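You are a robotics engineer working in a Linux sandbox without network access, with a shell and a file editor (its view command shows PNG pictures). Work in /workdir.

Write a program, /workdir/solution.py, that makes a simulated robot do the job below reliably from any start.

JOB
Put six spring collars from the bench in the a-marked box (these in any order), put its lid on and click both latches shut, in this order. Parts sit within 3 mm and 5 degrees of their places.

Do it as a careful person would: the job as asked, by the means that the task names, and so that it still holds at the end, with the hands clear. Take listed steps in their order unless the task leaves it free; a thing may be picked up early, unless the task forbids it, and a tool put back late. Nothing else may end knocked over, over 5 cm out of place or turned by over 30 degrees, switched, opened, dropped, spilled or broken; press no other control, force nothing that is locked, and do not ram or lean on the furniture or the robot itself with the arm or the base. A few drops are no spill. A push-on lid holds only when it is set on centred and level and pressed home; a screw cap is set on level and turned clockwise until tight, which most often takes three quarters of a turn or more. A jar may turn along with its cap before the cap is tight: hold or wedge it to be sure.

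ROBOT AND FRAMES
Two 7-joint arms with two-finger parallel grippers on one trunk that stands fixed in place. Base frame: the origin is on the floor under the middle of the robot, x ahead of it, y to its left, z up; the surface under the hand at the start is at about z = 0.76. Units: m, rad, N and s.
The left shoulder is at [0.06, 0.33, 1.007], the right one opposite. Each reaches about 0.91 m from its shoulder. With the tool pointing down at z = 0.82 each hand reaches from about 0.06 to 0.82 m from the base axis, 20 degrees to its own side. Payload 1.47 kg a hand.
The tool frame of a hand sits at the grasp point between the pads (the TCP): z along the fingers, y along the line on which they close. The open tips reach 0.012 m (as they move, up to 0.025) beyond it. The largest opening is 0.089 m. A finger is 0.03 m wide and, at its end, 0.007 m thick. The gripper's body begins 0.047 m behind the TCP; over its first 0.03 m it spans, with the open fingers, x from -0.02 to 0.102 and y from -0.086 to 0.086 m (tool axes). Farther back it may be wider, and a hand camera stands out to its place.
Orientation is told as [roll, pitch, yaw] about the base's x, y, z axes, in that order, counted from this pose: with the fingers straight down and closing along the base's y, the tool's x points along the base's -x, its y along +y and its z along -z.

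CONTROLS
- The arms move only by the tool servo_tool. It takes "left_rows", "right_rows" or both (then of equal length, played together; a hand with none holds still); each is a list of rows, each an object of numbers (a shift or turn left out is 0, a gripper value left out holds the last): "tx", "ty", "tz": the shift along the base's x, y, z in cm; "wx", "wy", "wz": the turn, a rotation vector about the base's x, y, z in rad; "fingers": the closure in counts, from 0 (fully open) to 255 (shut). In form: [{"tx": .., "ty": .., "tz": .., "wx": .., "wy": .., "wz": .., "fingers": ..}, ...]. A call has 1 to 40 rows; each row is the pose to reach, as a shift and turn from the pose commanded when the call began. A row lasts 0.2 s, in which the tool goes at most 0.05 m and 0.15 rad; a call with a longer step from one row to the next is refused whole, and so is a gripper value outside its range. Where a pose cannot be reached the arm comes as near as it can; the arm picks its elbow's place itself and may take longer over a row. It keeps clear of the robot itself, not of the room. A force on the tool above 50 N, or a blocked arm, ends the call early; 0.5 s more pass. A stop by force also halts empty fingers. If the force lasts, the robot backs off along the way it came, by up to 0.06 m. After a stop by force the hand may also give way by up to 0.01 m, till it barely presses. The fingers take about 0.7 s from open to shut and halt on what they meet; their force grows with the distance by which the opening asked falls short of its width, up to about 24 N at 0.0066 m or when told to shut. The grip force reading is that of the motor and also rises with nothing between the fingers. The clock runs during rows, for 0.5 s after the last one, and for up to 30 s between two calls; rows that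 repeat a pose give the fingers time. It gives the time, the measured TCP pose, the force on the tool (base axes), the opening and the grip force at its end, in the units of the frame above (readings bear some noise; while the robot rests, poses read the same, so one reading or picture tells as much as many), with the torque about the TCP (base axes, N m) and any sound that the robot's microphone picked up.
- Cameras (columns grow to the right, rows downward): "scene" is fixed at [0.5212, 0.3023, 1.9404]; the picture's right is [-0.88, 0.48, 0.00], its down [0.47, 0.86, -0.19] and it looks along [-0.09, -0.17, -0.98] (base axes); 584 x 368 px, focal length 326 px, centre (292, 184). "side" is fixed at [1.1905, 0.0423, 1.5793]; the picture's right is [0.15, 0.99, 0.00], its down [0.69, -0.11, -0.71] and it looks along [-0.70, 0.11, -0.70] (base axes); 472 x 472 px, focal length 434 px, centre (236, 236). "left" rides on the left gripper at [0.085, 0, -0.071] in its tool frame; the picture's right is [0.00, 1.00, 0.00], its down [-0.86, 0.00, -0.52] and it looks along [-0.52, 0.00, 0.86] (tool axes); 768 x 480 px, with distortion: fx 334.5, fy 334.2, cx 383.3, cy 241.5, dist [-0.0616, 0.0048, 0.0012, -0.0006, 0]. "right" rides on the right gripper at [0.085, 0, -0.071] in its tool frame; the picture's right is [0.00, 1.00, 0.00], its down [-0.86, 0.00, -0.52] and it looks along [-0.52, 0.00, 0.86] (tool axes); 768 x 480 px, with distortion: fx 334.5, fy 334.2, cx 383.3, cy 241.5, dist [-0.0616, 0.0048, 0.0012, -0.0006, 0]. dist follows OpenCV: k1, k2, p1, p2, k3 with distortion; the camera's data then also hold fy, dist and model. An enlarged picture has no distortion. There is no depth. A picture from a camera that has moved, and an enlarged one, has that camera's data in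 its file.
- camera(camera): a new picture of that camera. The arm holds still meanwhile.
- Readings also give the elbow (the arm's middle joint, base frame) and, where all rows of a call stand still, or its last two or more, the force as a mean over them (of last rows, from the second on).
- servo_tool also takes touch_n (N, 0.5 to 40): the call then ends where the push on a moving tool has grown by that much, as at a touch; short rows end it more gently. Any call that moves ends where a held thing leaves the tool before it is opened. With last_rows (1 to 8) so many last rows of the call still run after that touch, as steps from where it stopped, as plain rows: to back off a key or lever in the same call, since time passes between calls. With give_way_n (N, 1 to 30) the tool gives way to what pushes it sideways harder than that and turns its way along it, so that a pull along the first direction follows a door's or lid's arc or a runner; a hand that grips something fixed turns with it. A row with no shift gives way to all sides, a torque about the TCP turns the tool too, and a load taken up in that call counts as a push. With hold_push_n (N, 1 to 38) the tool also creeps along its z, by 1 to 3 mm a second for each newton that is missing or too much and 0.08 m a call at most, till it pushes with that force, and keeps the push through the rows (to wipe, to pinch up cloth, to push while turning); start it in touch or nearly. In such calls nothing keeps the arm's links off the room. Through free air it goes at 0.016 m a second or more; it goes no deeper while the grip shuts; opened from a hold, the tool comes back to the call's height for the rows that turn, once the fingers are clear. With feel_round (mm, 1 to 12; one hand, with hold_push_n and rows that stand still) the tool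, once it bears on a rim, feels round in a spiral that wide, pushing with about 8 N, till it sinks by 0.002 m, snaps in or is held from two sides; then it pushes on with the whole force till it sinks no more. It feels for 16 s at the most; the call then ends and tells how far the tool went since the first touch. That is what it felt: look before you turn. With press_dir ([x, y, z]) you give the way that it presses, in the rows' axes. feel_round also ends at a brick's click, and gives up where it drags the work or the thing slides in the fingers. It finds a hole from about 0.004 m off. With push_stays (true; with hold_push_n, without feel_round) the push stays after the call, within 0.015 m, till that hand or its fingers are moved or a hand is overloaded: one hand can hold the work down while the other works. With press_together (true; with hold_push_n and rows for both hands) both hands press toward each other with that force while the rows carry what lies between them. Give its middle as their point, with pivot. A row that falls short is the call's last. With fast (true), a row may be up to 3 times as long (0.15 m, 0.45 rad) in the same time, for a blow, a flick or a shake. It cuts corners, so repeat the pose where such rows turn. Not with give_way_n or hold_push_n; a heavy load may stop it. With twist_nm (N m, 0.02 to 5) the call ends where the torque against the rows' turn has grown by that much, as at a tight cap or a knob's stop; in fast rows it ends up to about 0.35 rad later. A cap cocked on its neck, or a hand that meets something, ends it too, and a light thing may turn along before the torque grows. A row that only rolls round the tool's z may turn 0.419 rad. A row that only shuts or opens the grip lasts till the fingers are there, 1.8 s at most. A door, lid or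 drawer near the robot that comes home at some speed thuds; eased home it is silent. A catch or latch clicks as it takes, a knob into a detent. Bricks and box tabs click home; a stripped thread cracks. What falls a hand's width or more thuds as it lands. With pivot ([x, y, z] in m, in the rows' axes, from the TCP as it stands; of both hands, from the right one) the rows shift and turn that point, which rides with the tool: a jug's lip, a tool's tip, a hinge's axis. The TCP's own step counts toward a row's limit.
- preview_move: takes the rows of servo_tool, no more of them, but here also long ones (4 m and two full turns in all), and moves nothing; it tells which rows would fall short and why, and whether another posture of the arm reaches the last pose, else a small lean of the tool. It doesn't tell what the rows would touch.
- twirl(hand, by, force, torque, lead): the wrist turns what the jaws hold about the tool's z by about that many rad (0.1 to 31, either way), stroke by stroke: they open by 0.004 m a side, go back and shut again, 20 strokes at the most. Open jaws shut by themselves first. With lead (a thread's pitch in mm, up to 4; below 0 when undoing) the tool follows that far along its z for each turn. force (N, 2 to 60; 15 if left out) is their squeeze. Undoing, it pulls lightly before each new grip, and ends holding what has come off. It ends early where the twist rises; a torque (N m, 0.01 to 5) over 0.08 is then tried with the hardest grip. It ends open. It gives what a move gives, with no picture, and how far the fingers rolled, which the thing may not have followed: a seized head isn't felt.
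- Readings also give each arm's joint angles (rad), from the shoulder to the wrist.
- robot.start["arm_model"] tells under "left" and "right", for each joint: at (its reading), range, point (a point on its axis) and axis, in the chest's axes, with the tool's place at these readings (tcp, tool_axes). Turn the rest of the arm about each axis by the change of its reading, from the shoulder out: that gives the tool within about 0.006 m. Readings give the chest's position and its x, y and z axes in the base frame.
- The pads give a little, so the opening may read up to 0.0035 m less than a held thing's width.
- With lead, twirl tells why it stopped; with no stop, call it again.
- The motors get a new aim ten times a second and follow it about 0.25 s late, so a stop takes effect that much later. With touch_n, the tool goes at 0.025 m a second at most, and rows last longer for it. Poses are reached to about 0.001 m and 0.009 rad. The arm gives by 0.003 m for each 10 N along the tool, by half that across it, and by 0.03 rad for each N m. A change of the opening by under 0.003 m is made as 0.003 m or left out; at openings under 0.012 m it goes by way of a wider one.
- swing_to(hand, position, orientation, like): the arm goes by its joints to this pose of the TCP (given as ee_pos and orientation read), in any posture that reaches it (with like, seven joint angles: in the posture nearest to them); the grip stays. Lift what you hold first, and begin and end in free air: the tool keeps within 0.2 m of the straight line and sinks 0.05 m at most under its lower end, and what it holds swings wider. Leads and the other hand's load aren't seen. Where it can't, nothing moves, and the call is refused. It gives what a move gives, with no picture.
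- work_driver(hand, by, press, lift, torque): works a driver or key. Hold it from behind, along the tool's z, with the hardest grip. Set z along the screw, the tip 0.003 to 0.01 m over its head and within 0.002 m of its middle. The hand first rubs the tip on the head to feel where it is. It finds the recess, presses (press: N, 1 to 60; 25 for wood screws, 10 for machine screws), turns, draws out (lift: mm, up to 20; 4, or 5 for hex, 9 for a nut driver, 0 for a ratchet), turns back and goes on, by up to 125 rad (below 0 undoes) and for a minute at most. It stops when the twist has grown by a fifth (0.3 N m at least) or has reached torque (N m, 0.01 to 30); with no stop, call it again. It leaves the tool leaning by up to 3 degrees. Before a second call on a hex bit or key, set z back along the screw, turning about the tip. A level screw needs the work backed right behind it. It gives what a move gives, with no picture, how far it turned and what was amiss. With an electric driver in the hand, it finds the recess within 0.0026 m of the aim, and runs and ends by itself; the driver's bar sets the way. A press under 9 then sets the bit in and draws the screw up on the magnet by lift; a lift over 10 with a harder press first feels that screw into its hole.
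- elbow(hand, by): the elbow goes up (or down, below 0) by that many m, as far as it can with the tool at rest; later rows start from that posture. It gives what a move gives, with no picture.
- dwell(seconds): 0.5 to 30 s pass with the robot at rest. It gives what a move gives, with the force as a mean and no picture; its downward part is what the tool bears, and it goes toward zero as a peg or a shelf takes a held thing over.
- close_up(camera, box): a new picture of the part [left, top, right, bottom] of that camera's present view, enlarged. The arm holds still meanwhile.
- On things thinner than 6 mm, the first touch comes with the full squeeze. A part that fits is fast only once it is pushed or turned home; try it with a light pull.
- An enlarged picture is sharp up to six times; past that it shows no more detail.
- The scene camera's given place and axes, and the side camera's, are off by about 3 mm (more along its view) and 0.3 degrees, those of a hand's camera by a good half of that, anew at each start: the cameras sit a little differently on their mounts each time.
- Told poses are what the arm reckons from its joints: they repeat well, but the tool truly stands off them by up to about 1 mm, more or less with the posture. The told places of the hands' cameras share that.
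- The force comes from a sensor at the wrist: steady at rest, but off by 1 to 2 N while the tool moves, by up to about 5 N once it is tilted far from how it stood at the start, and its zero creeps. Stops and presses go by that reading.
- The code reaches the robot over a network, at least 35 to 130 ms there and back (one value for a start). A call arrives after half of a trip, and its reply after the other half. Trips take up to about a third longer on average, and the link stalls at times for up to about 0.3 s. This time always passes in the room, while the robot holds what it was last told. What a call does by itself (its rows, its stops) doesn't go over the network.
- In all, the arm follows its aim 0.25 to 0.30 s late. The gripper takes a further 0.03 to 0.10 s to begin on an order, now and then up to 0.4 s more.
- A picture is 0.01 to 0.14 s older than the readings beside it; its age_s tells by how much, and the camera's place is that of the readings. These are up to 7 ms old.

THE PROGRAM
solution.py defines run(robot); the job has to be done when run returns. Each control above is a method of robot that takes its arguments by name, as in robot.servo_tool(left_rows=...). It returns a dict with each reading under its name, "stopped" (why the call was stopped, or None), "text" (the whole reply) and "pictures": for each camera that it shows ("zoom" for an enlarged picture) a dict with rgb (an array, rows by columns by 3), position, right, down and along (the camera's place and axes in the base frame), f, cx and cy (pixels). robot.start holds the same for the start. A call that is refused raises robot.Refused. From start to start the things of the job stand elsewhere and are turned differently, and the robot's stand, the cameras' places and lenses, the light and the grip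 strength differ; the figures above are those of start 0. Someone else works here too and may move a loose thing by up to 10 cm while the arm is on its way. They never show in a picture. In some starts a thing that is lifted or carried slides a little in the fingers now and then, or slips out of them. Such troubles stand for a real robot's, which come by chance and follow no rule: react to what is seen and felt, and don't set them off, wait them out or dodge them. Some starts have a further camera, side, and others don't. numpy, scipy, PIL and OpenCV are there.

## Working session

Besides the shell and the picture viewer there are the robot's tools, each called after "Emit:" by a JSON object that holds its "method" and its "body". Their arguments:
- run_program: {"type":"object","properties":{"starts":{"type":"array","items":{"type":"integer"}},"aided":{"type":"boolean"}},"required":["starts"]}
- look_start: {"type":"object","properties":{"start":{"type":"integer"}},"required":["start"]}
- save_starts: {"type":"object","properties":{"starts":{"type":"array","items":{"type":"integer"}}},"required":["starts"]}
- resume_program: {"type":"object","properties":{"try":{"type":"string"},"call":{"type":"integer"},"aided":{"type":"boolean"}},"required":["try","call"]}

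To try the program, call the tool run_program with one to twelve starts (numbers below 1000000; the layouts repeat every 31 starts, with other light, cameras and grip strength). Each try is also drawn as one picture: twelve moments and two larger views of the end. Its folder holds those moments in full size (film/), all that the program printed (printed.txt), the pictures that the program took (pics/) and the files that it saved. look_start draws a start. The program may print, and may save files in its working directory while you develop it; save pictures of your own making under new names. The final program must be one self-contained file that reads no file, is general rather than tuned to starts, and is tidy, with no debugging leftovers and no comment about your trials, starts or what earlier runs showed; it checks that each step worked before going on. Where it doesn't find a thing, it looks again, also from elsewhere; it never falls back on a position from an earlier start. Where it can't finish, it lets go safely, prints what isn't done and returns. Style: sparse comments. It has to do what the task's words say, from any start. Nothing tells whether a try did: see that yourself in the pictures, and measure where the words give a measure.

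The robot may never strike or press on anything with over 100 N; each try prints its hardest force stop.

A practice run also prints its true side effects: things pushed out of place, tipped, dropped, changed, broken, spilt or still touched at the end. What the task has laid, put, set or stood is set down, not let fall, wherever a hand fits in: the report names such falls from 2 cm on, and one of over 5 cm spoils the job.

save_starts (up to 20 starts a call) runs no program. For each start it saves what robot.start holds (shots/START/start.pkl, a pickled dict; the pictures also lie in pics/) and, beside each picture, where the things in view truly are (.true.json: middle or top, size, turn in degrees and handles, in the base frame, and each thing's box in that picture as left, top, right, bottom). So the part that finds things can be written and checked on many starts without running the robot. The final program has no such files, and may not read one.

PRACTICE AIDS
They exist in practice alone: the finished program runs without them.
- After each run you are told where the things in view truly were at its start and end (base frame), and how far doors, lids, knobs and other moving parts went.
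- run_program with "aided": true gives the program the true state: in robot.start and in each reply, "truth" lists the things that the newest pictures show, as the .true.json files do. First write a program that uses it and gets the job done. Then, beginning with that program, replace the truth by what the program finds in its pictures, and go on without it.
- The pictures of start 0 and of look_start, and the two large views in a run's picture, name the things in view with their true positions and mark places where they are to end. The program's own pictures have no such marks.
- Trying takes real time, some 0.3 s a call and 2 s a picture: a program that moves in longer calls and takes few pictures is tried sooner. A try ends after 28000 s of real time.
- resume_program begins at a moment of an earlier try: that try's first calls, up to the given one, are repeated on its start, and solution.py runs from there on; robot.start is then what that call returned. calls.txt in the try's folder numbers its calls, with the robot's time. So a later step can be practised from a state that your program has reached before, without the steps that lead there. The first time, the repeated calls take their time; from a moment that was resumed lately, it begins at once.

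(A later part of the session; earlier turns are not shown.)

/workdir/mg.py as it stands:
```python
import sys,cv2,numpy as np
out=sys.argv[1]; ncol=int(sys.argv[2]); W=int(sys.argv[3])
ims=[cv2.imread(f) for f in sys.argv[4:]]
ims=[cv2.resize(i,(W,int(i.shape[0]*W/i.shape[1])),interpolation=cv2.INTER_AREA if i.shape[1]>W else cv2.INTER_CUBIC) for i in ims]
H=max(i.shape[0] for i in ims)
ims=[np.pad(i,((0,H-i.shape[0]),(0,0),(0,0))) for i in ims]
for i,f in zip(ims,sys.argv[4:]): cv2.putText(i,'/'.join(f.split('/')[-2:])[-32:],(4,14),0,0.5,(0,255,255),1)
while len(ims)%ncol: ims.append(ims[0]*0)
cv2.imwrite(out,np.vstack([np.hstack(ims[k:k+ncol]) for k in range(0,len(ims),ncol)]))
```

View /tmp/m1.png

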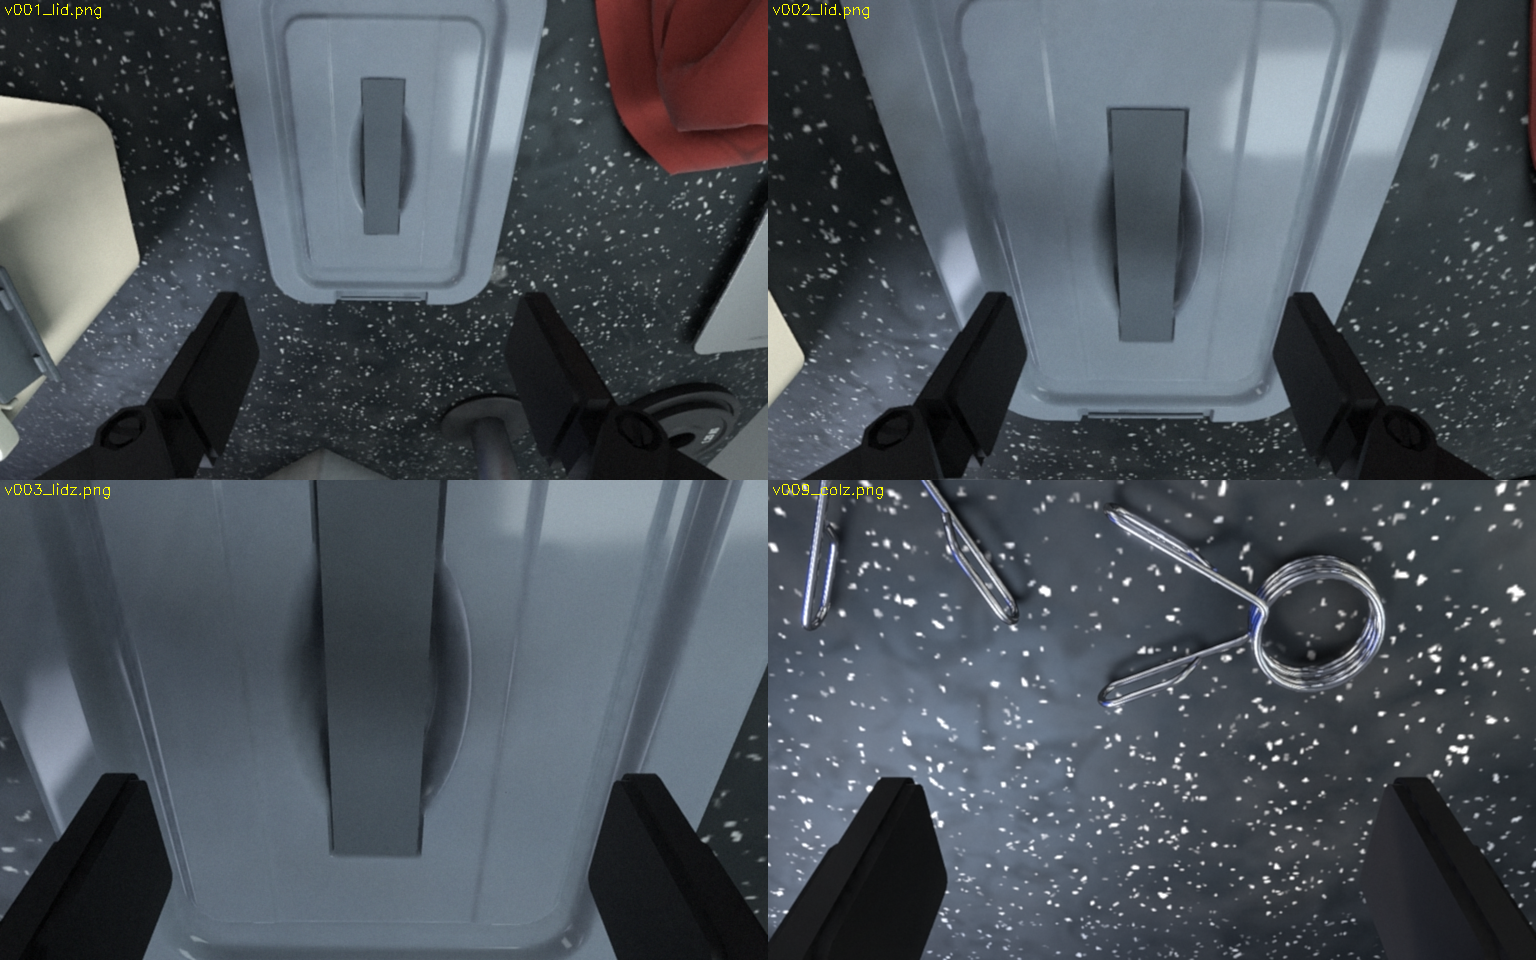

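View /tmp/m2.png

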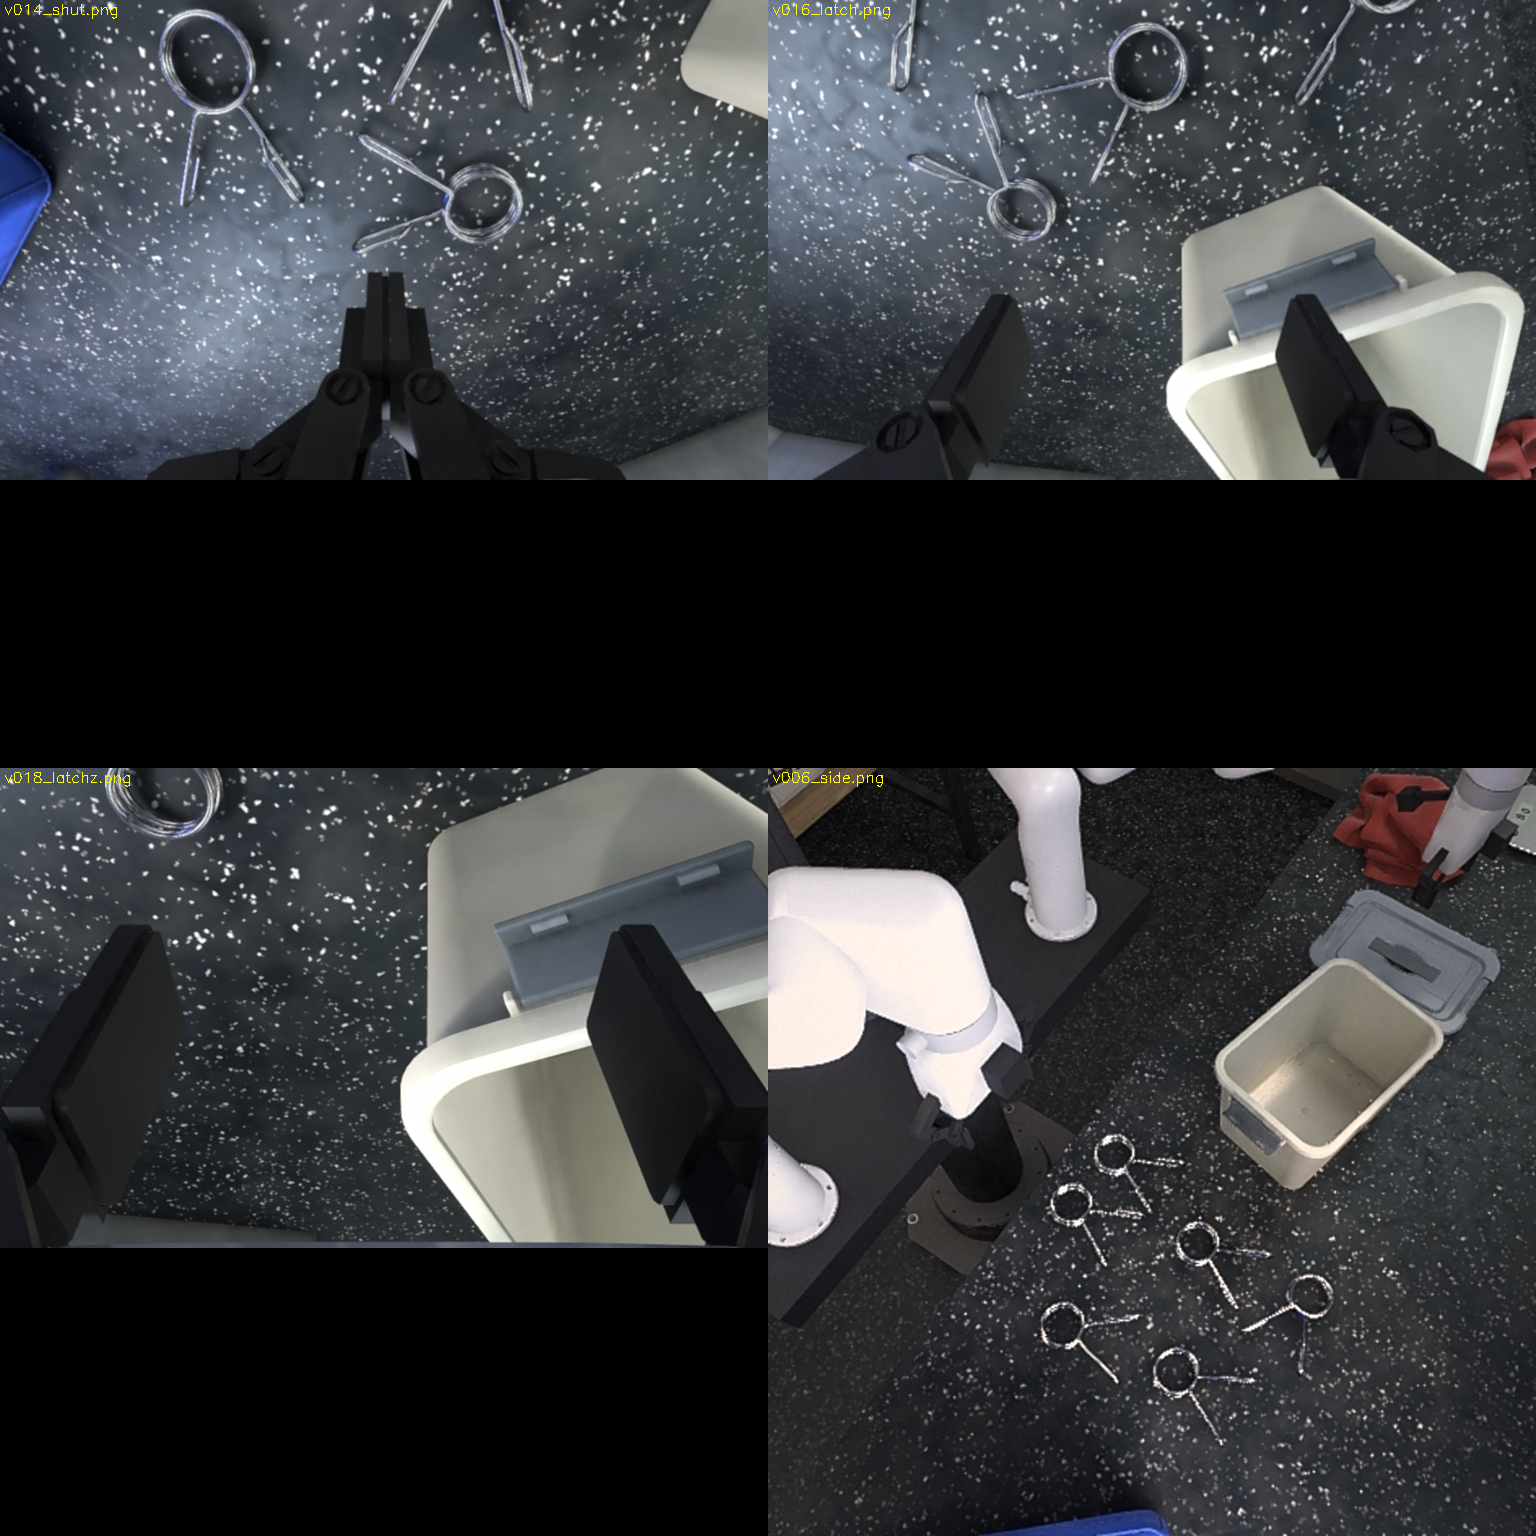

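```bash
cd /workdir; cat > dev/geo.py <<'E'
import numpy as np, cv2, pickle
def project(pic, P):
    d = np.asarray(P, float) - pic['position']
    z = d @ pic['along']; x = d @ pic['right'] / z; y = d @ pic['down'] / z
    if pic.get('dist') is not None:
        k1, k2, p1, p2, k3 = pic['dist']; r = x * x + y * y
        g = 1 + r * (k1 + r * (k2 + r * k3))
        x, y = x * g + 2 * p1 * x * y + p2 * (r + 2 * x * x), y * g + p1 * (r + 2 * y * y) + 2 * p2 * x * y
    return np.stack([pic['f'] * x + pic['cx'], pic.get('fy', pic['f']) * y + pic['cy']], -1)
def ortho(pic, c, yaw, z, half, res, grid=True):
    a = np.arange(-half[0], half[0], res); b = np.arange(half[1], -half[1], -res)
    A, B = np.meshgrid(a, b)
    P = np.stack([c[0] + A * np.cos(yaw) - B * np.sin(yaw), c[1] + A * np.sin(yaw) + B * np.cos(yaw), A * 0 + z], -1)
    uv = (project(pic, P) - 0.5).astype(np.float32)
    im = cv2.remap(pic['rgb'][:, :, ::-1].copy(), uv[..., 0], uv[..., 1], cv2.INTER_CUBIC)
    if grid:
        for v in range(-30, 31):
            x = int(round((v * .01 + half[0]) / res)); y = int(round((half[1] - v * .01) / res))
            L = 14 if v % 5 == 0 else 7
            x0, y0 = int(half[0] / res), int(half[1] / res)
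            cv2.line(im, (x, y0 - L), (x, y0 + L), (0, 255, 255), 1); cv2.line(im, (x0 - L, y), (x0 + L, y), (0, 255, 255), 1)
    return im
def load(f): return pickle.load(open(f, 'rb'))
E
python3 -c "
import sys; sys.path.insert(0,'dev')
from geo import *
d='runs/003_start6/'
a=ortho(load(d+'v002_lid.pkl')['pic'],[.615,.545],np.radians(-3),.774,(.15,.11),.00022)
cv2.imwrite('/tmp/m1.png',np.clip((a.astype(float)-40)*1.8,0,255).astype(np.uint8))
a=ortho(load(d+'v009_colz.pkl')['pic'],[.759,-.076],np.radians(-94),.781,(.09,.07),.00022)
b=ortho(load(d+'v016_latch.pkl')['pic'],[.621,-.057],np.radians(-2),.781,(.09,.07),.00022)
cv2.imwrite('/tmp/m2.png',np.hstack([a,b]))
"
```

```text
(no output)
```

View /tmp/m1.png

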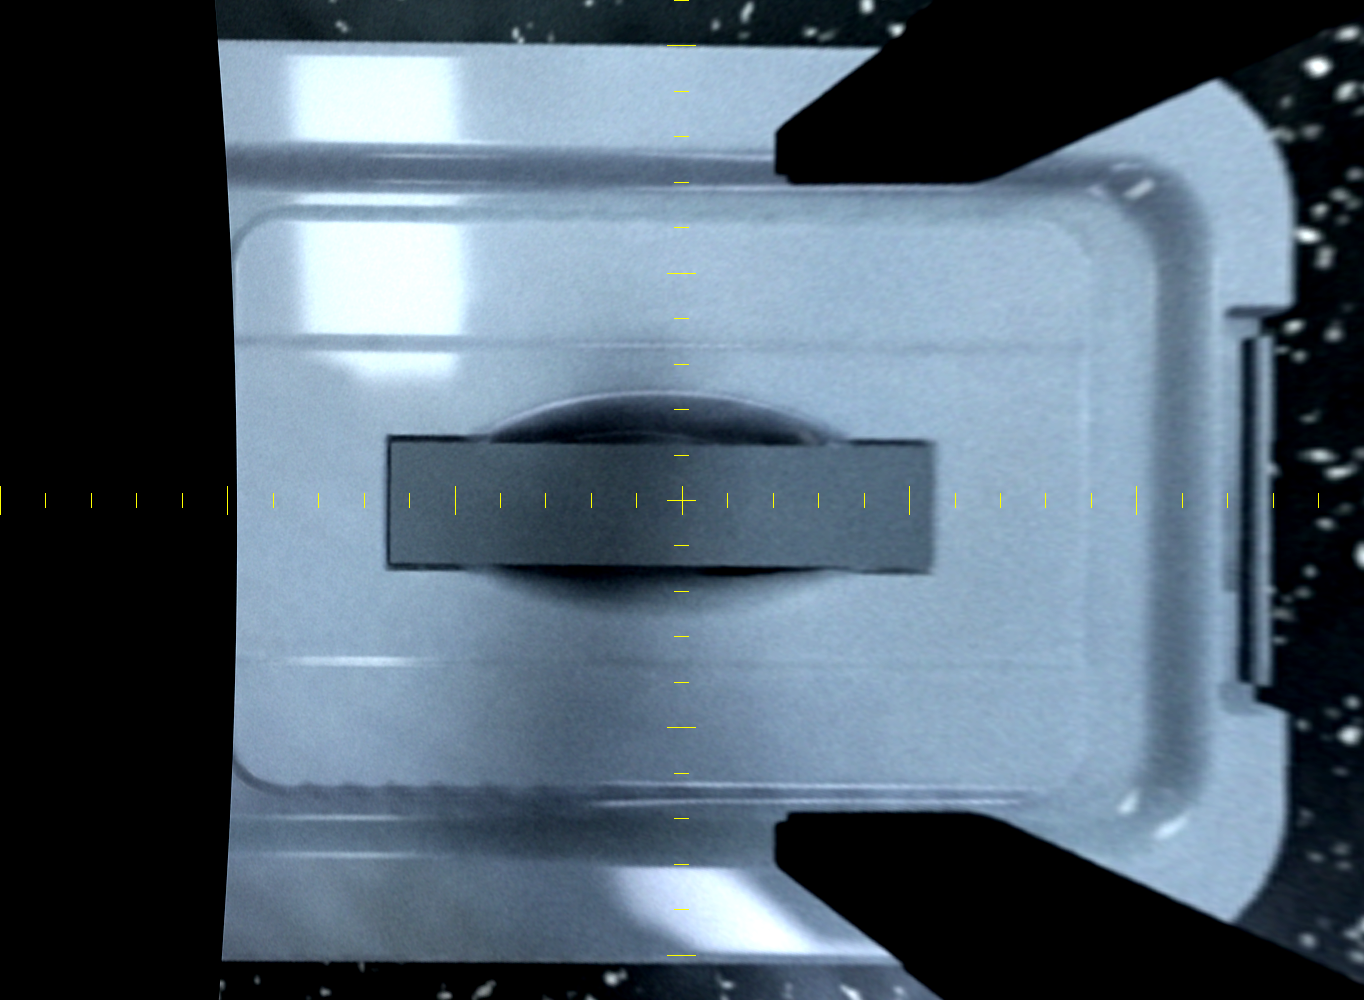

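View /tmp/m2.png

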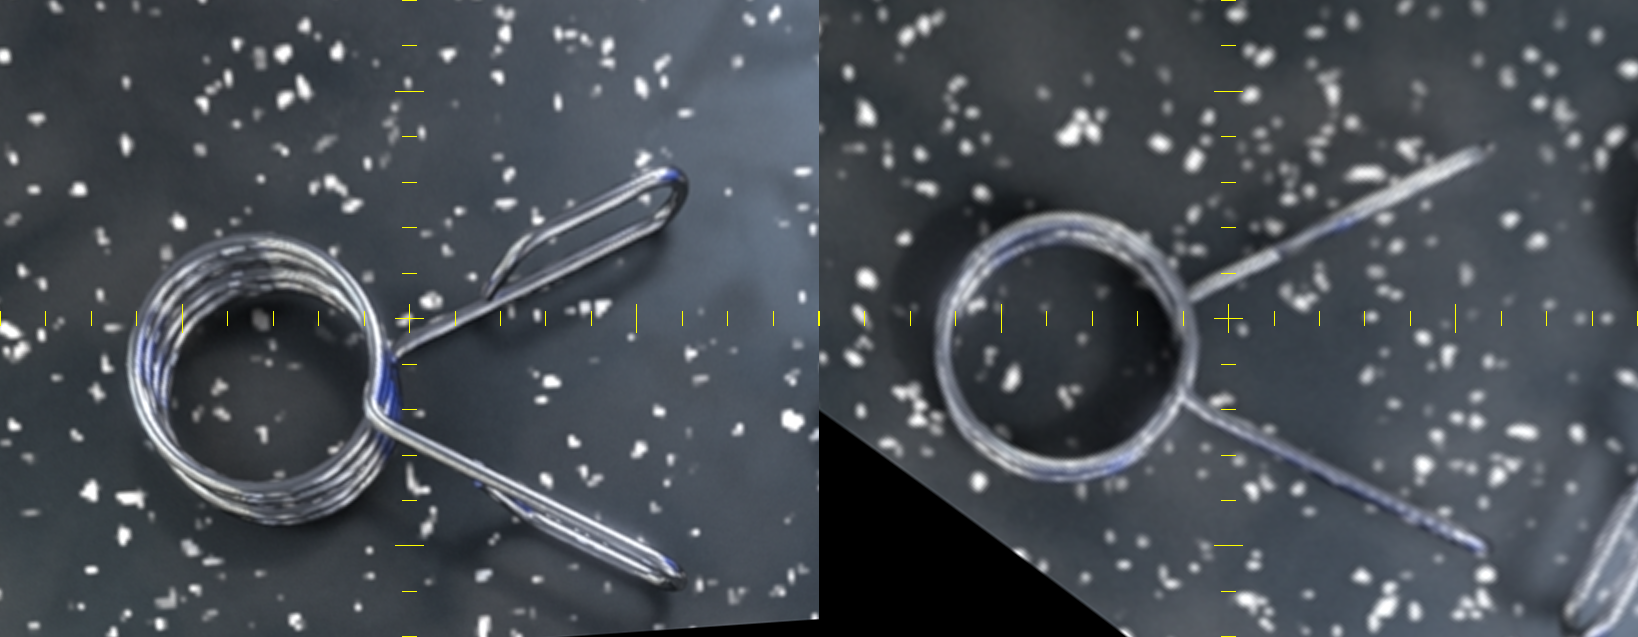

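```bash
cd /workdir; cat > dev/base.py <<'E'
import numpy as np, cv2, pickle
from scipy.spatial.transform import Rotation as Rot

DOWN = np.diag([-1.0, 1.0, -1.0])
SH = {'left': np.array([0.06, 0.33, 1.007]), 'right': np.array([0.06, -0.33, 1.007])}
Z = np.array([0, 0, 1.0])
def wrap(a): return (a + np.pi) % (2 * np.pi) - np.pi
def unit(a): return np.array([np.cos(a), np.sin(a), 0.0])
def turn(v): return Rot.from_rotvec(v).as_matrix()
def tool(head, lean=0.0, toward=0.0):
    """x of the tool heads for `head`; the fingers lean by `lean` toward the compass direction `toward`."""
    return turn(np.cross(unit(toward), Z) * lean) @ turn(Z * (head - np.pi)) @ DOWN
def split(R):
    a = np.cross(-Z, R[:, 2]); n = np.linalg.norm(a)
    v = a / n * np.arctan2(n, -R[2, 2]) if n > 1e-9 else np.zeros(3)
    x = turn(-v) @ R[:, 0]
    return np.arctan2(x[1], x[0]), v
def azim(h, p): return np.arctan2(p[1] - SH[h][1], p[0] - SH[h][0])
def slack(h, p, R):
    d = SH[h] - (p - 0.247 * R[:, 2]); a = d @ R[:, 2]
    return 0.6488 - np.hypot(a, np.linalg.norm(d - a * R[:, 2]) - 0.076)

class Bot:
    def __init__(s, robot):
        s.r = robot; s.last = robot.start; s.n = 0; s.verbose = True
    def take(s, rep):
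        s.last = {**s.last, **rep}; return rep
    def pos(s, h): return np.array(s.last[h + '_ee_pos'], float)
    def rot(s, h): return Rot.from_euler('xyz', s.last[h + '_orientation']).as_matrix() @ DOWN
    def force(s, h): return np.array(s.last[h + '_contact_force'], float)
    def path(s, h, way, step=0.045, rot=0.14):
        p, R = s.pos(h), s.rot(h); hd, v = split(R)
        q7 = s.last[h + '_joint angles'][6] * (1 if h == 'left' else -1)
        tw = q7 + wrap(hd - azim(h, p) - q7)
        out = []
        for q, Q in way:
            q = p if q is None else np.array(q, float); Q = R if Q is None else Q
            hd2, v2 = split(Q); tw2 = wrap(hd2 - azim(h, q))
            if abs(wrap(tw2 - tw)) < 0.5 and abs(tw + wrap(tw2 - tw)) < 3.6: tw2 = tw + wrap(tw2 - tw)
            a0, a1 = tw + azim(h, p), tw2 + azim(h, q)
            n = max(1, int(np.ceil(max(np.linalg.norm(q - p) / step, (np.hypot(a1 - a0, np.linalg.norm(v2 - v))) / rot))))
            for k in range(1, n + 1):
                t = k / n
                out.append((p + (q - p) * t, turn(v + (v2 - v) * t) @ tool(a0 + (a1 - a0) * t)))
            p, R, v, tw = q, Q, v2, tw2
        return out
    def rows(s, h, poses, fingers=None):
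        p0, R0 = s.pos(h), s.rot(h); out = []
        for p, R in poses:
            row = dict(zip(('tx', 'ty', 'tz', 'wx', 'wy', 'wz'), map(float, (*(p - p0) * 100, *Rot.from_matrix(R @ R0.T).as_rotvec()))))
            if fingers is not None: row['fingers'] = fingers
            out.append(row)
        return out
    def show(s, h, what, rep):
        extra = [l for l in rep['text'].split('\n') if not l.startswith(('left_', 'right_', 'chest', 'time', 'left joints', 'right joints'))]
        print('%5.1f' % s.last['time'], what, h[0], s.pos(h), s.last[h + '_orientation'], 'F', s.last[h + '_contact_force'], 'T', s.last[h + '_ft_torque'], 'gap', s.last[h + '_finger_gap'], s.last[h + '_grip_force'], 'q', np.round(s.last[h + '_joint angles'], 2), rep['stopped'] or '', extra or '')
    def play(s, h, poses, fingers=None, **kw):
        while poses:
            n = 1
            while n < min(40, len(poses)) and Rot.from_matrix(poses[n][1] @ s.rot(h).T).magnitude() < 2.6: n += 1
            rep = s.take(s.r.servo_tool(**{h + '_rows': s.rows(h, poses[:n], fingers)}, **kw))
            s.show(h, 'go', rep)
            if rep['stopped'] or np.linalg.norm(s.pos(h) - poses[n - 1][0]) > 0.01: 
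                print('   short of', poses[n - 1][0].round(4)); break
            poses = poses[n:]
        return rep
    def go(s, h, p=None, R=None, step=0.045, rot=0.14, **kw):
        return s.play(h, s.path(h, [(p, R)], step, rot), **kw)
    def by(s, h, d, step=0.045, **kw):
        n = max(1, int(np.ceil(np.linalg.norm(d) / step)))
        rows = [dict(zip(('tx', 'ty', 'tz'), map(float, np.array(d) * 100 * k / n))) for k in range(1, n + 1)]
        rep = s.take(s.r.servo_tool(**{h + '_rows': rows}, **kw)); s.show(h, 'by', rep); return rep
    def grip(s, h, gap):
        c = int(round(np.clip((0.0888 - gap) / 0.00035, 0, 255))) if gap > 0 else 255
        rep = s.take(s.r.servo_tool(**{h + '_rows': [{'fingers': c}]})); s.show(h, 'grip', rep); return rep
    def rest(s, h, t=0.5):
        rep = s.take(s.r.dwell(seconds=t)); s.show(h, 'dwell', rep); return rep
    def snap(s, cam, tag='', box=None):
        rep = s.r.camera(camera=cam) if box is None else s.r.close_up(camera=cam, box=[int(v) for v in box])
        s.take(rep)
        pic = rep['pictures']['zoom' if box is not None else cam]
        s.n += 1
        pickle.dump(dict(pic=pic, cam=cam, truth=rep.get('truth'), state={k: v for k, v in s.last.items() if k not in ('pictures', 'truth')}), open(f'v{s.n:03d}_{tag}.pkl', 'wb'))
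        cv2.imwrite(f'v{s.n:03d}_{tag}.png', pic['rgb'][:, :, ::-1])
        return pic
    def zoom(s, cam, P, r, tag=''):
        pic = s.r.start['pictures'][cam] if cam in ('scene', 'side') else s.snap(cam, tag + 'w')
        d = np.array(P) - pic['position']; z = d @ pic['along']
        u = pic['cx'] + pic['f'] * (d @ pic['right']) / z; v = pic['cy'] + pic['f'] * (d @ pic['down']) / z; w = pic['f'] * r / z
        H, W = pic['rgb'].shape[:2]
        return s.snap(cam, tag, [max(0, u - w), max(0, v - w), min(W, u + w), min(H, v + w)])

def things(rep, name):
    return [x for x in rep['truth'] if x['name'] == name and 'centre' in x]
E
cat > dev/ex2.py <<'E'
def run(robot):
    b = Bot(robot); L = 'left'
    lid = things(robot.start, 'A-marked box lid')[0]
    c = np.array(lid['centre']); yaw = np.radians((lid['yaw'] + 90) % 180 - 90)
    u, v = unit(yaw), unit(yaw + np.pi / 2); c[2] = 0
    R = tool(yaw)
    b.go(L, c + Z * 1.05, R)
    b.go(L, c + Z * 0.93, R); b.snap(L, 'lid')
    b.grip(L, 0.0)
    def probe(a, w, R=R, z0=0.815):
        b.go(L, c + a * u + w * v + Z * z0, R)
        b.by(L, [0, 0, -0.06], step=0.002, touch_n=2.0)
        print('PROBE', a, w, 'gap', b.last['left_finger_gap'], 'z', b.pos(L)[2], 'F', b.force(L))
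        b.go(L, c + a * u + w * v + Z * z0, R)
    probe(0.0, -0.13)
    for w in (0, 0.05, 0.092): probe(0, w)
    probe(0.08, 0)
    for g in (0.031, 0.036, 0.05):
        b.grip(L, g); probe(0, 0)
    for g in (0.031, 0.06):
        b.grip(L, g); probe(0.0, -0.15)
    b.grip(L, 0.032)
    b.go(L, c + Z * 0.815, R)
    b.by(L, [0, 0, -0.06], step=0.002, touch_n=2.0)
    b.snap(L, 'down')
    b.grip(L, 0.0)
    b.by(L, [0, 0, 0.03], step=0.004)
    b.rest(L)
    b.snap(L, 'lift')
    b.zoom('side', c + Z * 0.8, 0.17, 'side')
    b.by(L, [0, 0, -0.04], step=0.002, touch_n=2.0)
    b.grip(L, 0.033)
    b.by(L, [0, 0, 0.1])
E
cat dev/base.py dev/ex2.py > solution.py
```

```text
(no output)
```

Emit:
{"method": "run_program", "body": {"starts": [8], "aided": true}}

```text
start 8: the program ran to its end; ended at 86 s after 52 calls; force stops 0; side effects: none; picture: runs/004_start8/film.png
truly, at the start (base frame, m): spring collar middle [0.394, -0.006, 0.771], turned 8.0 degrees; A-marked box top [0.518, 0.28, 0.763], turned 89.0 degrees; spring collar middle [0.481, -0.245, 0.771], turned -12.0 degrees; spring collar middle [0.41, -0.114, 0.771], turned 0.0 degrees; spring collar middle [0.565, -0.041, 0.771], turned -3.0 degrees; spring collar middle [0.702, -0.054, 0.771], turned -99.0 degrees; spring collar middle [0.65, -0.248, 0.771], turned -24.0 degrees; A-marked box middle [0.518, 0.28, 0.848], turned 89.0 degrees; A-marked box lid middle [0.474, 0.563, 0.768], turned 6.0 degrees; collar grip middle [0.39, -0.128, 0.775], turned to -0.0 degrees (shut 0.0, open 40.0); A-marked box front latch middle [0.515, 0.139, 0.911], turned to 165.0 degrees (shut 0.0, open 165.0); collar grip middle [0.377, -0.023, 0.775], turned to -0.0 degrees (shut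 0.0, open 40.0); grey latch tongue middle [0.515, 0.129, 0.904], turned to 0.0 degrees (shut 0.0, open 20.0); collar grip middle [0.459, -0.255, 0.775], turned to -0.0 degrees (shut 0.0, open 40.0); collar grip middle [0.545, -0.054, 0.775], turned to -0.0 degrees (shut 0.0, open 40.0); A-marked box rear latch middle [0.52, 0.42, 0.911], turned to 165.0 degrees (shut 0.0, open 165.0)
truly, at the end (base frame, m): spring collar middle [0.394, -0.006, 0.771], turned 8.0 degrees; A-marked box top [0.528, 0.209, 0.763], turned 94.0 degrees; spring collar middle [0.481, -0.245, 0.771], turned -12.0 degrees; spring collar middle [0.41, -0.114, 0.771], turned 0.0 degrees; spring collar middle [0.565, -0.041, 0.771], turned -3.0 degrees; spring collar middle [0.702, -0.054, 0.771], turned -99.0 degrees; spring collar middle [0.65, -0.248, 0.771], turned -24.0 degrees; A-marked box middle [0.528, 0.209, 0.848], turned 94.0 degrees; A-marked box lid middle [0.474, 0.562, 0.768], turned 6.0 degrees; A-marked box lid handle middle [0.474, 0.562, 0.771], slid to -0.0 (shut 0.0, open 0.022); grey strap end middle [0.514, 0.567, 0.771], turned to 0.0 degrees (shut 0.0, open 33.0); grey strap end middle [0.434, 0.558, 0.771], turned to 0.0 degrees (shut 0.0, open 33.0); grey latch tongue middle [0.517, 0.359, 0.904], turned to 0.0 degrees (shut 0.0, open 20.0); A-marked box rear latch middle [0.518, 0.349, 0.911], turned to 165.0 degrees (shut 0.0, open 165.0); red gym shorts middle [0.452, 0.816, 0.79], its own corners (two of the hem, then the upper outer ends) [[0.408, 0.703, 0.785], [0.381, 0.818, 0.761], [0.528, 0.852, 0.762], [0.428, 0.682, 0.767]], the middle of its top edge [0.575, 0.781, 0.776], 19% lying open; grey latch tongue middle [0.539, 0.059, 0.904], turned to 0.0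 degrees (shut 0.0, open 20.0)
truly, parts that move: collar grip turns from 0 (shut) to 40 (open) degrees: -0 at the start, -0 to -0 on the way, -0 at the end; A-marked box front latch turns from 0 (shut) to 165 (open) degrees: 165 at the start, 165 to 165 on the way, 165 at the end; collar grip turns from 0 (shut) to 40 (open) degrees: -0 at the start, -0 to -0 on the way, -0 at the end; grey latch tongue turns from 0 (shut) to 20 (open) degrees: 0 at the start, 0 to 0 on the way, 0 at the end; collar grip turns from 0 (shut) to 40 (open) degrees: -0 at the start, -0 to -0 on the way, -0 at the end; collar grip turns from 0 (shut) to 40 (open) degrees: -0 at the start, -0 to -0 on the way, -0 at the end; A-marked box rear latch turns from 0 (shut) to 165 (open) degrees: 165 at the start, 165 to 165 on the way, 165 at the end; grey strap end turns from 0 (shut) to 33 (open) degrees: -0 at the start, -0 to -0 on the way, 0 at the end
ar along as the tool got ["stopped in row 19 (left hand): the force on the tool changed by as much as was asked; the commanded pose now lies on the row's line, as far along as the tool got"]
PROBE 0.0 -0.15 gap 0.06 z 0.7812 F [-0.7 -0.4  0.5]
 69.8 go l [0.4891 0.4147 0.8146] [0.0, 0.007, -3.037] F [0.0, 0.1, -0.3] T [-0.01, -0.01, -0.01] gap 0.06 0.1 q [ 0.52  0.19 -0.72  2.36  0.21  0.65 -0.24]  
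 70.8 grip l [0.4891 0.4146 0.8145] [0.0, 0.005, -3.037] F [-0.1, 0.2, -0.2] T [-0.02, -0.01, 0.0] gap 0.032 0.0 q [ 0.52  0.19 -0.72  2.36  0.21  0.65 -0.24]  
 72.3 go l [0.4752 0.5621 0.8148] [0.003, -0.002, -3.039] F [0.2, -0.1, -0.3] T [0.01, 0.01, 0.0] gap 0.032 0.2 q [ 0.2   0.33 -0.72  2.19  0.34  0.72 -0.65]  
 75.2 by l [0.4747 0.5627 0.7956] [0.0, -0.002, -3.037] F [0.0, 0.5, 0.2] T [0.0, -0.02, 0.01] gap 0.032 0.1 q [ 0.17  0.38 -0.69  2.2   0.38  0.68 -0.68] stopped in row 12 (left hand): the force on the tool changed by as much as was asked; the commanded pose now lies on the row's line, as far along as the tool got ["stopped in row 12 (left hand): the force on the tool changed by as much as was asked; the commanded pose now lies on the row's line, as far along as the tool got"]
 76.4 grip l [0.4748 0.5627 0.7957] [0.0, -0.002, -3.037] F [0.1, -0.1, 0.8] T [-0.19, 0.04, 0.03] gap 0.0269 27.3 q [ 0.17  0.38 -0.69  2.2   0.38  0.68 -0.68]  
 78.7 by l [0.4748 0.5627 0.8256] [0.0, -0.002, -3.035] F [0.0, 0.1, -1.4] T [-0.01, 0.0, -0.01] gap 0.0269 28.0 q [ 0.21  0.3  -0.73  2.19  0.3   0.74 -0.62]  
 79.8 dwell l [0.4748 0.5625 0.8252] [0.0, -0.002, -3.037] F [-0.1, 0.1, -1.3] T [-0.02, -0.01, -0.01] gap 0.0269 28.4 q [ 0.21  0.3  -0.73  2.19  0.3   0.74 -0.62]  
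 84.1 by l [0.4746 0.5624 0.7954] [0.0, -0.002, -3.037] F [0.0, -0.2, -0.3] T [0.07, -0.1, -0.04] gap 0.0269 27.8 q [ 0.16  0.38 -0.68  2.2   0.38  0.68 -0.68] stopped in row 17 (left hand): the force on the tool changed by as much as was asked; the commanded pose now lies on the row's line, as far along as the tool got ["stopped in row 17 (left hand): the force on the tool changed by as much as was asked; the commanded pose now lies on the row's line, as far along as the tool got"]
 85.2 grip l [0.4746 0.5623 0.7957] [0.0, 0.0, -3.039] F [-0.4, -0.1, 0.6] T [0.0, -0.01, -0.01] gap 0.0333 0.0 q [ 0.16  0.37 -0.68  2.21  0.38  0.68 -0.68]  
 86.4 by l [0.4745 0.5631 0.8954] [0.0, 0.0, -3.039] F [-0.1, 0.0, -0.3] T [0.0, 0.0, 0.0] gap 0.0336 0.1 q [ 0.25  0.14 -0.78  2.13  0.13  0.91 -0.5 ]
```

```bash
cd /workdir; cat $(ls -d runs/* | tail -1)/printed.txt | cut -c1-260
```

```text
  4.6 go l [0.4436 0.4906 1.0734] [0.002, 0.0, 2.574] F [0.0, 0.0, 0.1] T [-0.01, -0.01, 0.01] gap 0.0888 0.1 q [ 0.63 -0.35 -0.86  1.95 -0.27  1.43 -0.73]  
  6.5 go l [0.4739 0.5631 1.0501] [-0.005, 0.003, -3.04] F [0.0, 0.0, 0.2] T [0.01, -0.01, 0.01] gap 0.0888 0.0 q [ 0.52 -0.04 -1.02  1.82 -0.04  1.33 -0.38]  
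  7.8 go l [0.4738 0.5628 0.9296] [0.004, -0.002, -3.042] F [0.1, 0.1, 0.0] T [0.0, 0.0, -0.01] gap 0.0888 0.0 q [ 0.53  0.12 -1.08  2.08  0.13  1.01 -0.51]  
  9.7 grip l [0.474  0.5626 0.9296] [0.002, -0.002, -3.037] F [-0.2, 0.0, 0.0] T [0.0, -0.03, -0.01] gap 0.0 22.8 q [ 0.53  0.12 -1.07  2.08  0.12  1.01 -0.5 ]  
 11.1 go l [0.4876 0.4341 0.8149] [0.003, -0.003, -3.037] F [0.0, 1.7, 0.5] T [-0.18, 0.01, 0.01] gap 0.0 22.9 q [ 0.63  0.24 -0.87  2.33  0.3   0.68 -0.35]  
 15.2 by l [0.4877 0.4336 0.7842] [0.002, -0.002, -3.037] F [-0.2, 0.0, 0.2] T [-0.01, -0.02, -0.01] gap 0.0 22.7 q [ 0.59  0.34 -0.81  2.34  0.44  0.61 -0.45] stopped in row 18 (left hand): the force on the tool changed by as much as was asked; the commanded 
PROBE 0.0 -0.13 gap 0.0 z 0.7842 F [-0.2  0.   0.2]
 16.1 go l [0.4868 0.434  0.8144] [0.002, 0.0, -3.037] F [-0.1, -0.1, -0.2] T [0.01, -0.01, 0.0] gap 0.0 22.9 q [ 0.66  0.24 -0.9   2.34  0.31  0.67 -0.36]  
 17.4 go l [0.475  0.5628 0.8152] [0.003, -0.002, -3.039] F [-0.2, 0.1, 0.0] T [-0.01, -0.04, -0.01] gap 0.0 22.8 q [ 0.31  0.38 -0.85  2.19  0.42  0.75 -0.71]  
 20.3 by l [0.4748 0.5628 0.7968] [0.002, -0.002, -3.037] F [0.0, -0.4, 0.5] T [0.02, 0.0, 0.0] gap 0.0 21.7 q [ 0.3   0.43 -0.83  2.19  0.49  0.71 -0.76] stopped in row 12 (left hand): the force on the tool changed by as much as was asked; the commanded pose 
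PROBE 0 0 gap 0.0 z 0.7968 F [ 0.  -0.4  0.5]
 21.2 go l [0.4735 0.5624 0.8148] [-0.007, 0.007, -3.039] F [0.1, -0.4, 0.4] T [0.02, 0.0, -0.02] gap 0.0 22.4 q [ 0.35  0.37 -0.87  2.21  0.43  0.73 -0.71]  
 22.2 go l [0.4695 0.6129 0.8147] [0.003, -0.004, -3.039] F [0.3, -0.3, 0.0] T [0.03, 0.03, 0.0] gap 0.0 22.7 q [ 0.18  0.45 -0.83  2.09  0.48  0.79 -0.84]  
 25.1 by l [0.4695 0.6133 0.7976] [0.002, -0.002, -3.037] F [-0.3, -0.1, 0.5] T [-0.01, -0.05, 0.0] gap 0.0 21.7 q [ 0.16  0.49 -0.79  2.1   0.51  0.76 -0.86] stopped in row 11 (left hand): the force on the tool changed by as much as was asked; the commanded p
PROBE 0 0.05 gap 0.0 z 0.7976 F [-0.3 -0.1  0.5]
 25.9 go l [0.4685 0.6129 0.8144] [0.002, -0.002, -3.037] F [-0.1, -0.1, 0.1] T [0.01, 0.0, 0.0] gap 0.0 22.6 q [ 0.18  0.45 -0.83  2.1   0.47  0.78 -0.83]  
 26.9 go l [0.464  0.6545 0.8158] [0.003, -0.004, -3.037] F [-0.3, 0.0, 0.0] T [0.0, -0.02, 0.0] gap 0.0 22.5 q [ 0.06  0.51 -0.8   2.01  0.49  0.83 -0.91]  
 29.6 by l [0.4646 0.6547 0.8   ] [0.002, -0.002, -3.037] F [-0.2, 0.1, 0.1] T [0.0, -0.03, 0.0] gap 0.0 22.9 q [ 0.04  0.54 -0.77  2.01  0.52  0.8  -0.93] stopped in row 10 (left hand): the force on the tool changed by as much as was asked; the commanded pose
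PROBE 0 0.092 gap 0.0 z 0.8 F [-0.2  0.1  0.1]
 30.4 go l [0.4646 0.6537 0.8147] [-0.005, 0.003, -3.038] F [0.2, 0.1, -0.1] T [-0.01, 0.03, 0.0] gap 0.0 22.3 q [ 0.07  0.5  -0.79  2.02  0.49  0.81 -0.91]  
 31.7 go l [0.5536 0.5727 0.8163] [0.002, -0.005, -3.035] F [-0.1, 0.3, 0.0] T [-0.04, -0.02, 0.0] gap 0.0 22.5 q [ 0.18  0.58 -0.72  1.87  0.49  0.88 -0.67]  
 34.5 by l [0.5534 0.5713 0.7965] [0.003, -0.003, -3.037] F [-0.2, 0.1, 0.4] T [-0.02, -0.02, 0.0] gap 0.0 22.1 q [ 0.16  0.61 -0.69  1.88  0.52  0.84 -0.69] stopped in row 11 (left hand): the force on the tool changed by as much as was asked; the commanded po
PROBE 0.08 0 gap 0.0 z 0.7965 F [-0.2  0.1  0.4]
 35.6 go l [0.5533 0.5718 0.8148] [-0.005, 0.005, -3.037] F [0.2, -0.1, 0.1] T [0.01, 0.03, -0.01] gap 0.0 22.6 q [ 0.18  0.57 -0.71  1.88  0.48  0.86 -0.67]  
 36.8 grip l [0.5532 0.5717 0.8147] [-0.005, 0.005, -3.037] F [0.0, -0.2, 0.0] T [0.03, 0.01, 0.0] gap 0.0307 0.1 q [ 0.18  0.57 -0.71  1.88  0.48  0.86 -0.67]  
 38.6 go l [0.4756 0.5629 0.8153] [0.003, -0.004, -3.03] F [0.0, -0.1, -0.3] T [0.01, 0.0, 0.0] gap 0.0307 0.0 q [ 0.27  0.36 -0.8   2.19  0.38  0.74 -0.68]  
 41.6 by l [0.4752 0.5629 0.7952] [0.003, -0.004, -3.03] F [-0.1, 0.2, 0.4] T [-0.01, -0.02, 0.0] gap 0.0307 0.1 q [ 0.23  0.41 -0.75  2.19  0.44  0.7  -0.71] stopped in row 12 (left hand): the force on the tool changed by as much as was asked; the commanded p
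PROBE 0 0 gap 0.0307 z 0.7952 F [-0.1  0.2  0.4]
 42.6 go l [0.4737 0.5637 0.8153] [0.002, -0.002, -3.037] F [-0.1, 0.0, -0.1] T [-0.01, -0.01, 0.0] gap 0.0307 0.1 q [ 0.26  0.35 -0.79  2.2   0.38  0.73 -0.68]  
 44.5 grip l [0.4737 0.5635 0.8153] [0.002, -0.002, -3.037] F [-0.1, 0.1, -0.1] T [-0.02, -0.02, 0.0] gap 0.036 0.1 q [ 0.26  0.35 -0.79  2.2   0.38  0.73 -0.68]  
 45.4 go l [0.474  0.5625 0.814 ] [0.002, -0.002, -3.037] F [-0.1, -0.1, -0.1] T [0.0, -0.02, -0.01] gap 0.036 0.1 q [ 0.26  0.35 -0.79  2.2   0.38  0.73 -0.68]  
 48.2 by l [0.4741 0.5627 0.7966] [0.002, -0.002, -3.037] F [-0.3, -0.2, 0.2] T [0.01, -0.02, 0.0] gap 0.036 0.0 q [ 0.23  0.39 -0.75  2.2   0.43  0.69 -0.71] stopped in row 11 (left hand): the force on the tool changed by as much as was asked; the commanded p
PROBE 0 0 gap 0.036 z 0.7966 F [-0.3 -0.2  0.2]
 49.0 go l [0.4731 0.5626 0.8147] [-0.007, 0.007, -3.039] F [-0.2, -0.2, 0.1] T [0.02, -0.02, -0.01] gap 0.036 0.0 q [ 0.26  0.34 -0.79  2.21  0.37  0.71 -0.67]  
 50.1 grip l [0.4732 0.5631 0.8152] [-0.007, 0.007, -3.037] F [-0.1, -0.1, -0.1] T [0.01, -0.01, 0.0] gap 0.0499 0.1 q [ 0.26  0.34 -0.79  2.21  0.37  0.71 -0.67]  
 51.0 go l [0.4741 0.5633 0.8145] [0.001, -0.002, -3.037] F [0.0, 0.0, -0.2] T [0.0, -0.01, 0.0] gap 0.0499 0.0 q [ 0.26  0.35 -0.78  2.19  0.37  0.73 -0.68]  
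 54.0 by l [0.4742 0.563  0.795 ] [0.001, -0.002, -3.037] F [-0.1, -0.2, 0.4] T [0.01, 0.0, 0.0] gap 0.0499 0.0 q [ 0.22  0.4  -0.74  2.2   0.42  0.69 -0.71] stopped in row 12 (left hand): the force on the tool changed by as much as was asked; the commanded po
PROBE 0 0 gap 0.0499 z 0.795 F [-0.1 -0.2  0.4]
 54.8 go l [0.4737 0.5623 0.8147] [0.001, 0.0, -3.037] F [0.1, -0.1, -0.3] T [0.0, 0.02, -0.01] gap 0.0499 0.0 q [ 0.25  0.35 -0.78  2.2   0.37  0.73 -0.67]  
 55.9 grip l [0.4734 0.5635 0.8145] [0.001, -0.002, -3.037] F [0.1, -0.2, -0.3] T [0.03, 0.03, 0.0] gap 0.0307 0.0 q [ 0.25  0.35 -0.78  2.2   0.37  0.73 -0.68]  
 57.3 go l [0.4896 0.4129 0.8154] [0.005, 0.0, -3.037] F [-0.3, 1.4, 0.5] T [-0.14, -0.04, 0.02] gap 0.0307 0.0 q [ 0.54  0.2  -0.73  2.35  0.22  0.66 -0.25]  
 61.4 by l [0.4905 0.4129 0.7846] [0.002, -0.002, -3.037] F [-0.4, -0.1, 0.5] T [0.0, -0.04, 0.0] gap 0.0307 0.1 q [ 0.5   0.29 -0.67  2.35  0.32  0.59 -0.32] stopped in row 17 (left hand): the force on the tool changed by as much as was asked; the commanded p
PROBE 0.0 -0.15 gap 0.0307 z 0.7846 F [-0.4 -0.1  0.5]
 62.2 go l [0.489  0.4141 0.8152] [0.0, 0.005, -3.039] F [0.0, -0.1, -0.1] T [-0.01, 0.02, -0.01] gap 0.0307 0.0 q [ 0.54  0.19 -0.73  2.36  0.21  0.65 -0.25]  
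 63.5 grip l [0.4896 0.4143 0.8152] [0.0, 0.005, -3.039] F [-0.1, -0.2, -0.1] T [0.02, -0.02, 0.0] gap 0.06 0.1 q [ 0.54  0.19 -0.73  2.35  0.21  0.65 -0.25]  
 64.4 go l [0.4898 0.4131 0.8151] [0.002, -0.004, -3.039] F [-0.1, 0.0, -0.2] T [-0.01, 0.0, 0.0] gap 0.06 0.0 q [ 0.53  0.2  -0.72  2.35  0.21  0.66 -0.24]  
 68.8 by l [0.4896 0.4133 0.7812] [0.0, -0.004, -3.039] F [-0.7, -0.4, 0.5] T [0.02, -0.03, 0.01] gap 0.06 0.1 q [ 0.48  0.3  -0.65  2.35  0.33  0.58 -0.33] stopped in row 19 (left hand): the force on the tool changed by as much as was asked; the commanded pos
PROBE 0.0 -0.15 gap 0.06 z 0.7812 F [-0.7 -0.4  0.5]
 69.8 go l [0.4891 0.4147 0.8146] [0.0, 0.007, -3.037] F [0.0, 0.1, -0.3] T [-0.01, -0.01, -0.01] gap 0.06 0.1 q [ 0.52  0.19 -0.72  2.36  0.21  0.65 -0.24]  
 70.8 grip l [0.4891 0.4146 0.8145] [0.0, 0.005, -3.037] F [-0.1, 0.2, -0.2] T [-0.02, -0.01, 0.0] gap 0.032 0.0 q [ 0.52  0.19 -0.72  2.36  0.21  0.65 -0.24]  
 72.3 go l [0.4752 0.5621 0.8148] [0.003, -0.002, -3.039] F [0.2, -0.1, -0.3] T [0.01, 0.01, 0.0] gap 0.032 0.2 q [ 0.2   0.33 -0.72  2.19  0.34  0.72 -0.65]  
 75.2 by l [0.4747 0.5627 0.7956] [0.0, -0.002, -3.037] F [0.0, 0.5, 0.2] T [0.0, -0.02, 0.01] gap 0.032 0.1 q [ 0.17  0.38 -0.69  2.2   0.38  0.68 -0.68] stopped in row 12 (left hand): the force on the tool changed by as much as was asked; the commanded pose 
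 76.4 grip l [0.4748 0.5627 0.7957] [0.0, -0.002, -3.037] F [0.1, -0.1, 0.8] T [-0.19, 0.04, 0.03] gap 0.0269 27.3 q [ 0.17  0.38 -0.69  2.2   0.38  0.68 -0.68]  
 78.7 by l [0.4748 0.5627 0.8256] [0.0, -0.002, -3.035] F [0.0, 0.1, -1.4] T [-0.01, 0.0, -0.01] gap 0.0269 28.0 q [ 0.21  0.3  -0.73  2.19  0.3   0.74 -0.62]  
 79.8 dwell l [0.4748 0.5625 0.8252] [0.0, -0.002, -3.037] F [-0.1, 0.1, -1.3] T [-0.02, -0.01, -0.01] gap 0.0269 28.4 q [ 0.21  0.3  -0.73  2.19  0.3   0.74 -0.62]  
 84.1 by l [0.4746 0.5624 0.7954] [0.0, -0.002, -3.037] F [0.0, -0.2, -0.3] T [0.07, -0.1, -0.04] gap 0.0269 27.8 q [ 0.16  0.38 -0.68  2.2   0.38  0.68 -0.68] stopped in row 17 (left hand): the force on the tool changed by as much as was asked; the commanded 
 85.2 grip l [0.4746 0.5623 0.7957] [0.0, 0.0, -3.039] F [-0.4, -0.1, 0.6] T [0.0, -0.01, -0.01] gap 0.0333 0.0 q [ 0.16  0.37 -0.68  2.21  0.38  0.68 -0.68]  
 86.4 by l [0.4745 0.5631 0.8954] [0.0, 0.0, -3.039] F [-0.1, 0.0, -0.3] T [0.0, 0.0, 0.0] gap 0.0336 0.1 q [ 0.25  0.14 -0.78  2.13  0.13  0.91 -0.5 ]  
```

```bash
cd /workdir/runs/004_start8; python3 ../../mg.py /tmp/m1.png 2 768 v00*.png
```

```text
(no output)
```

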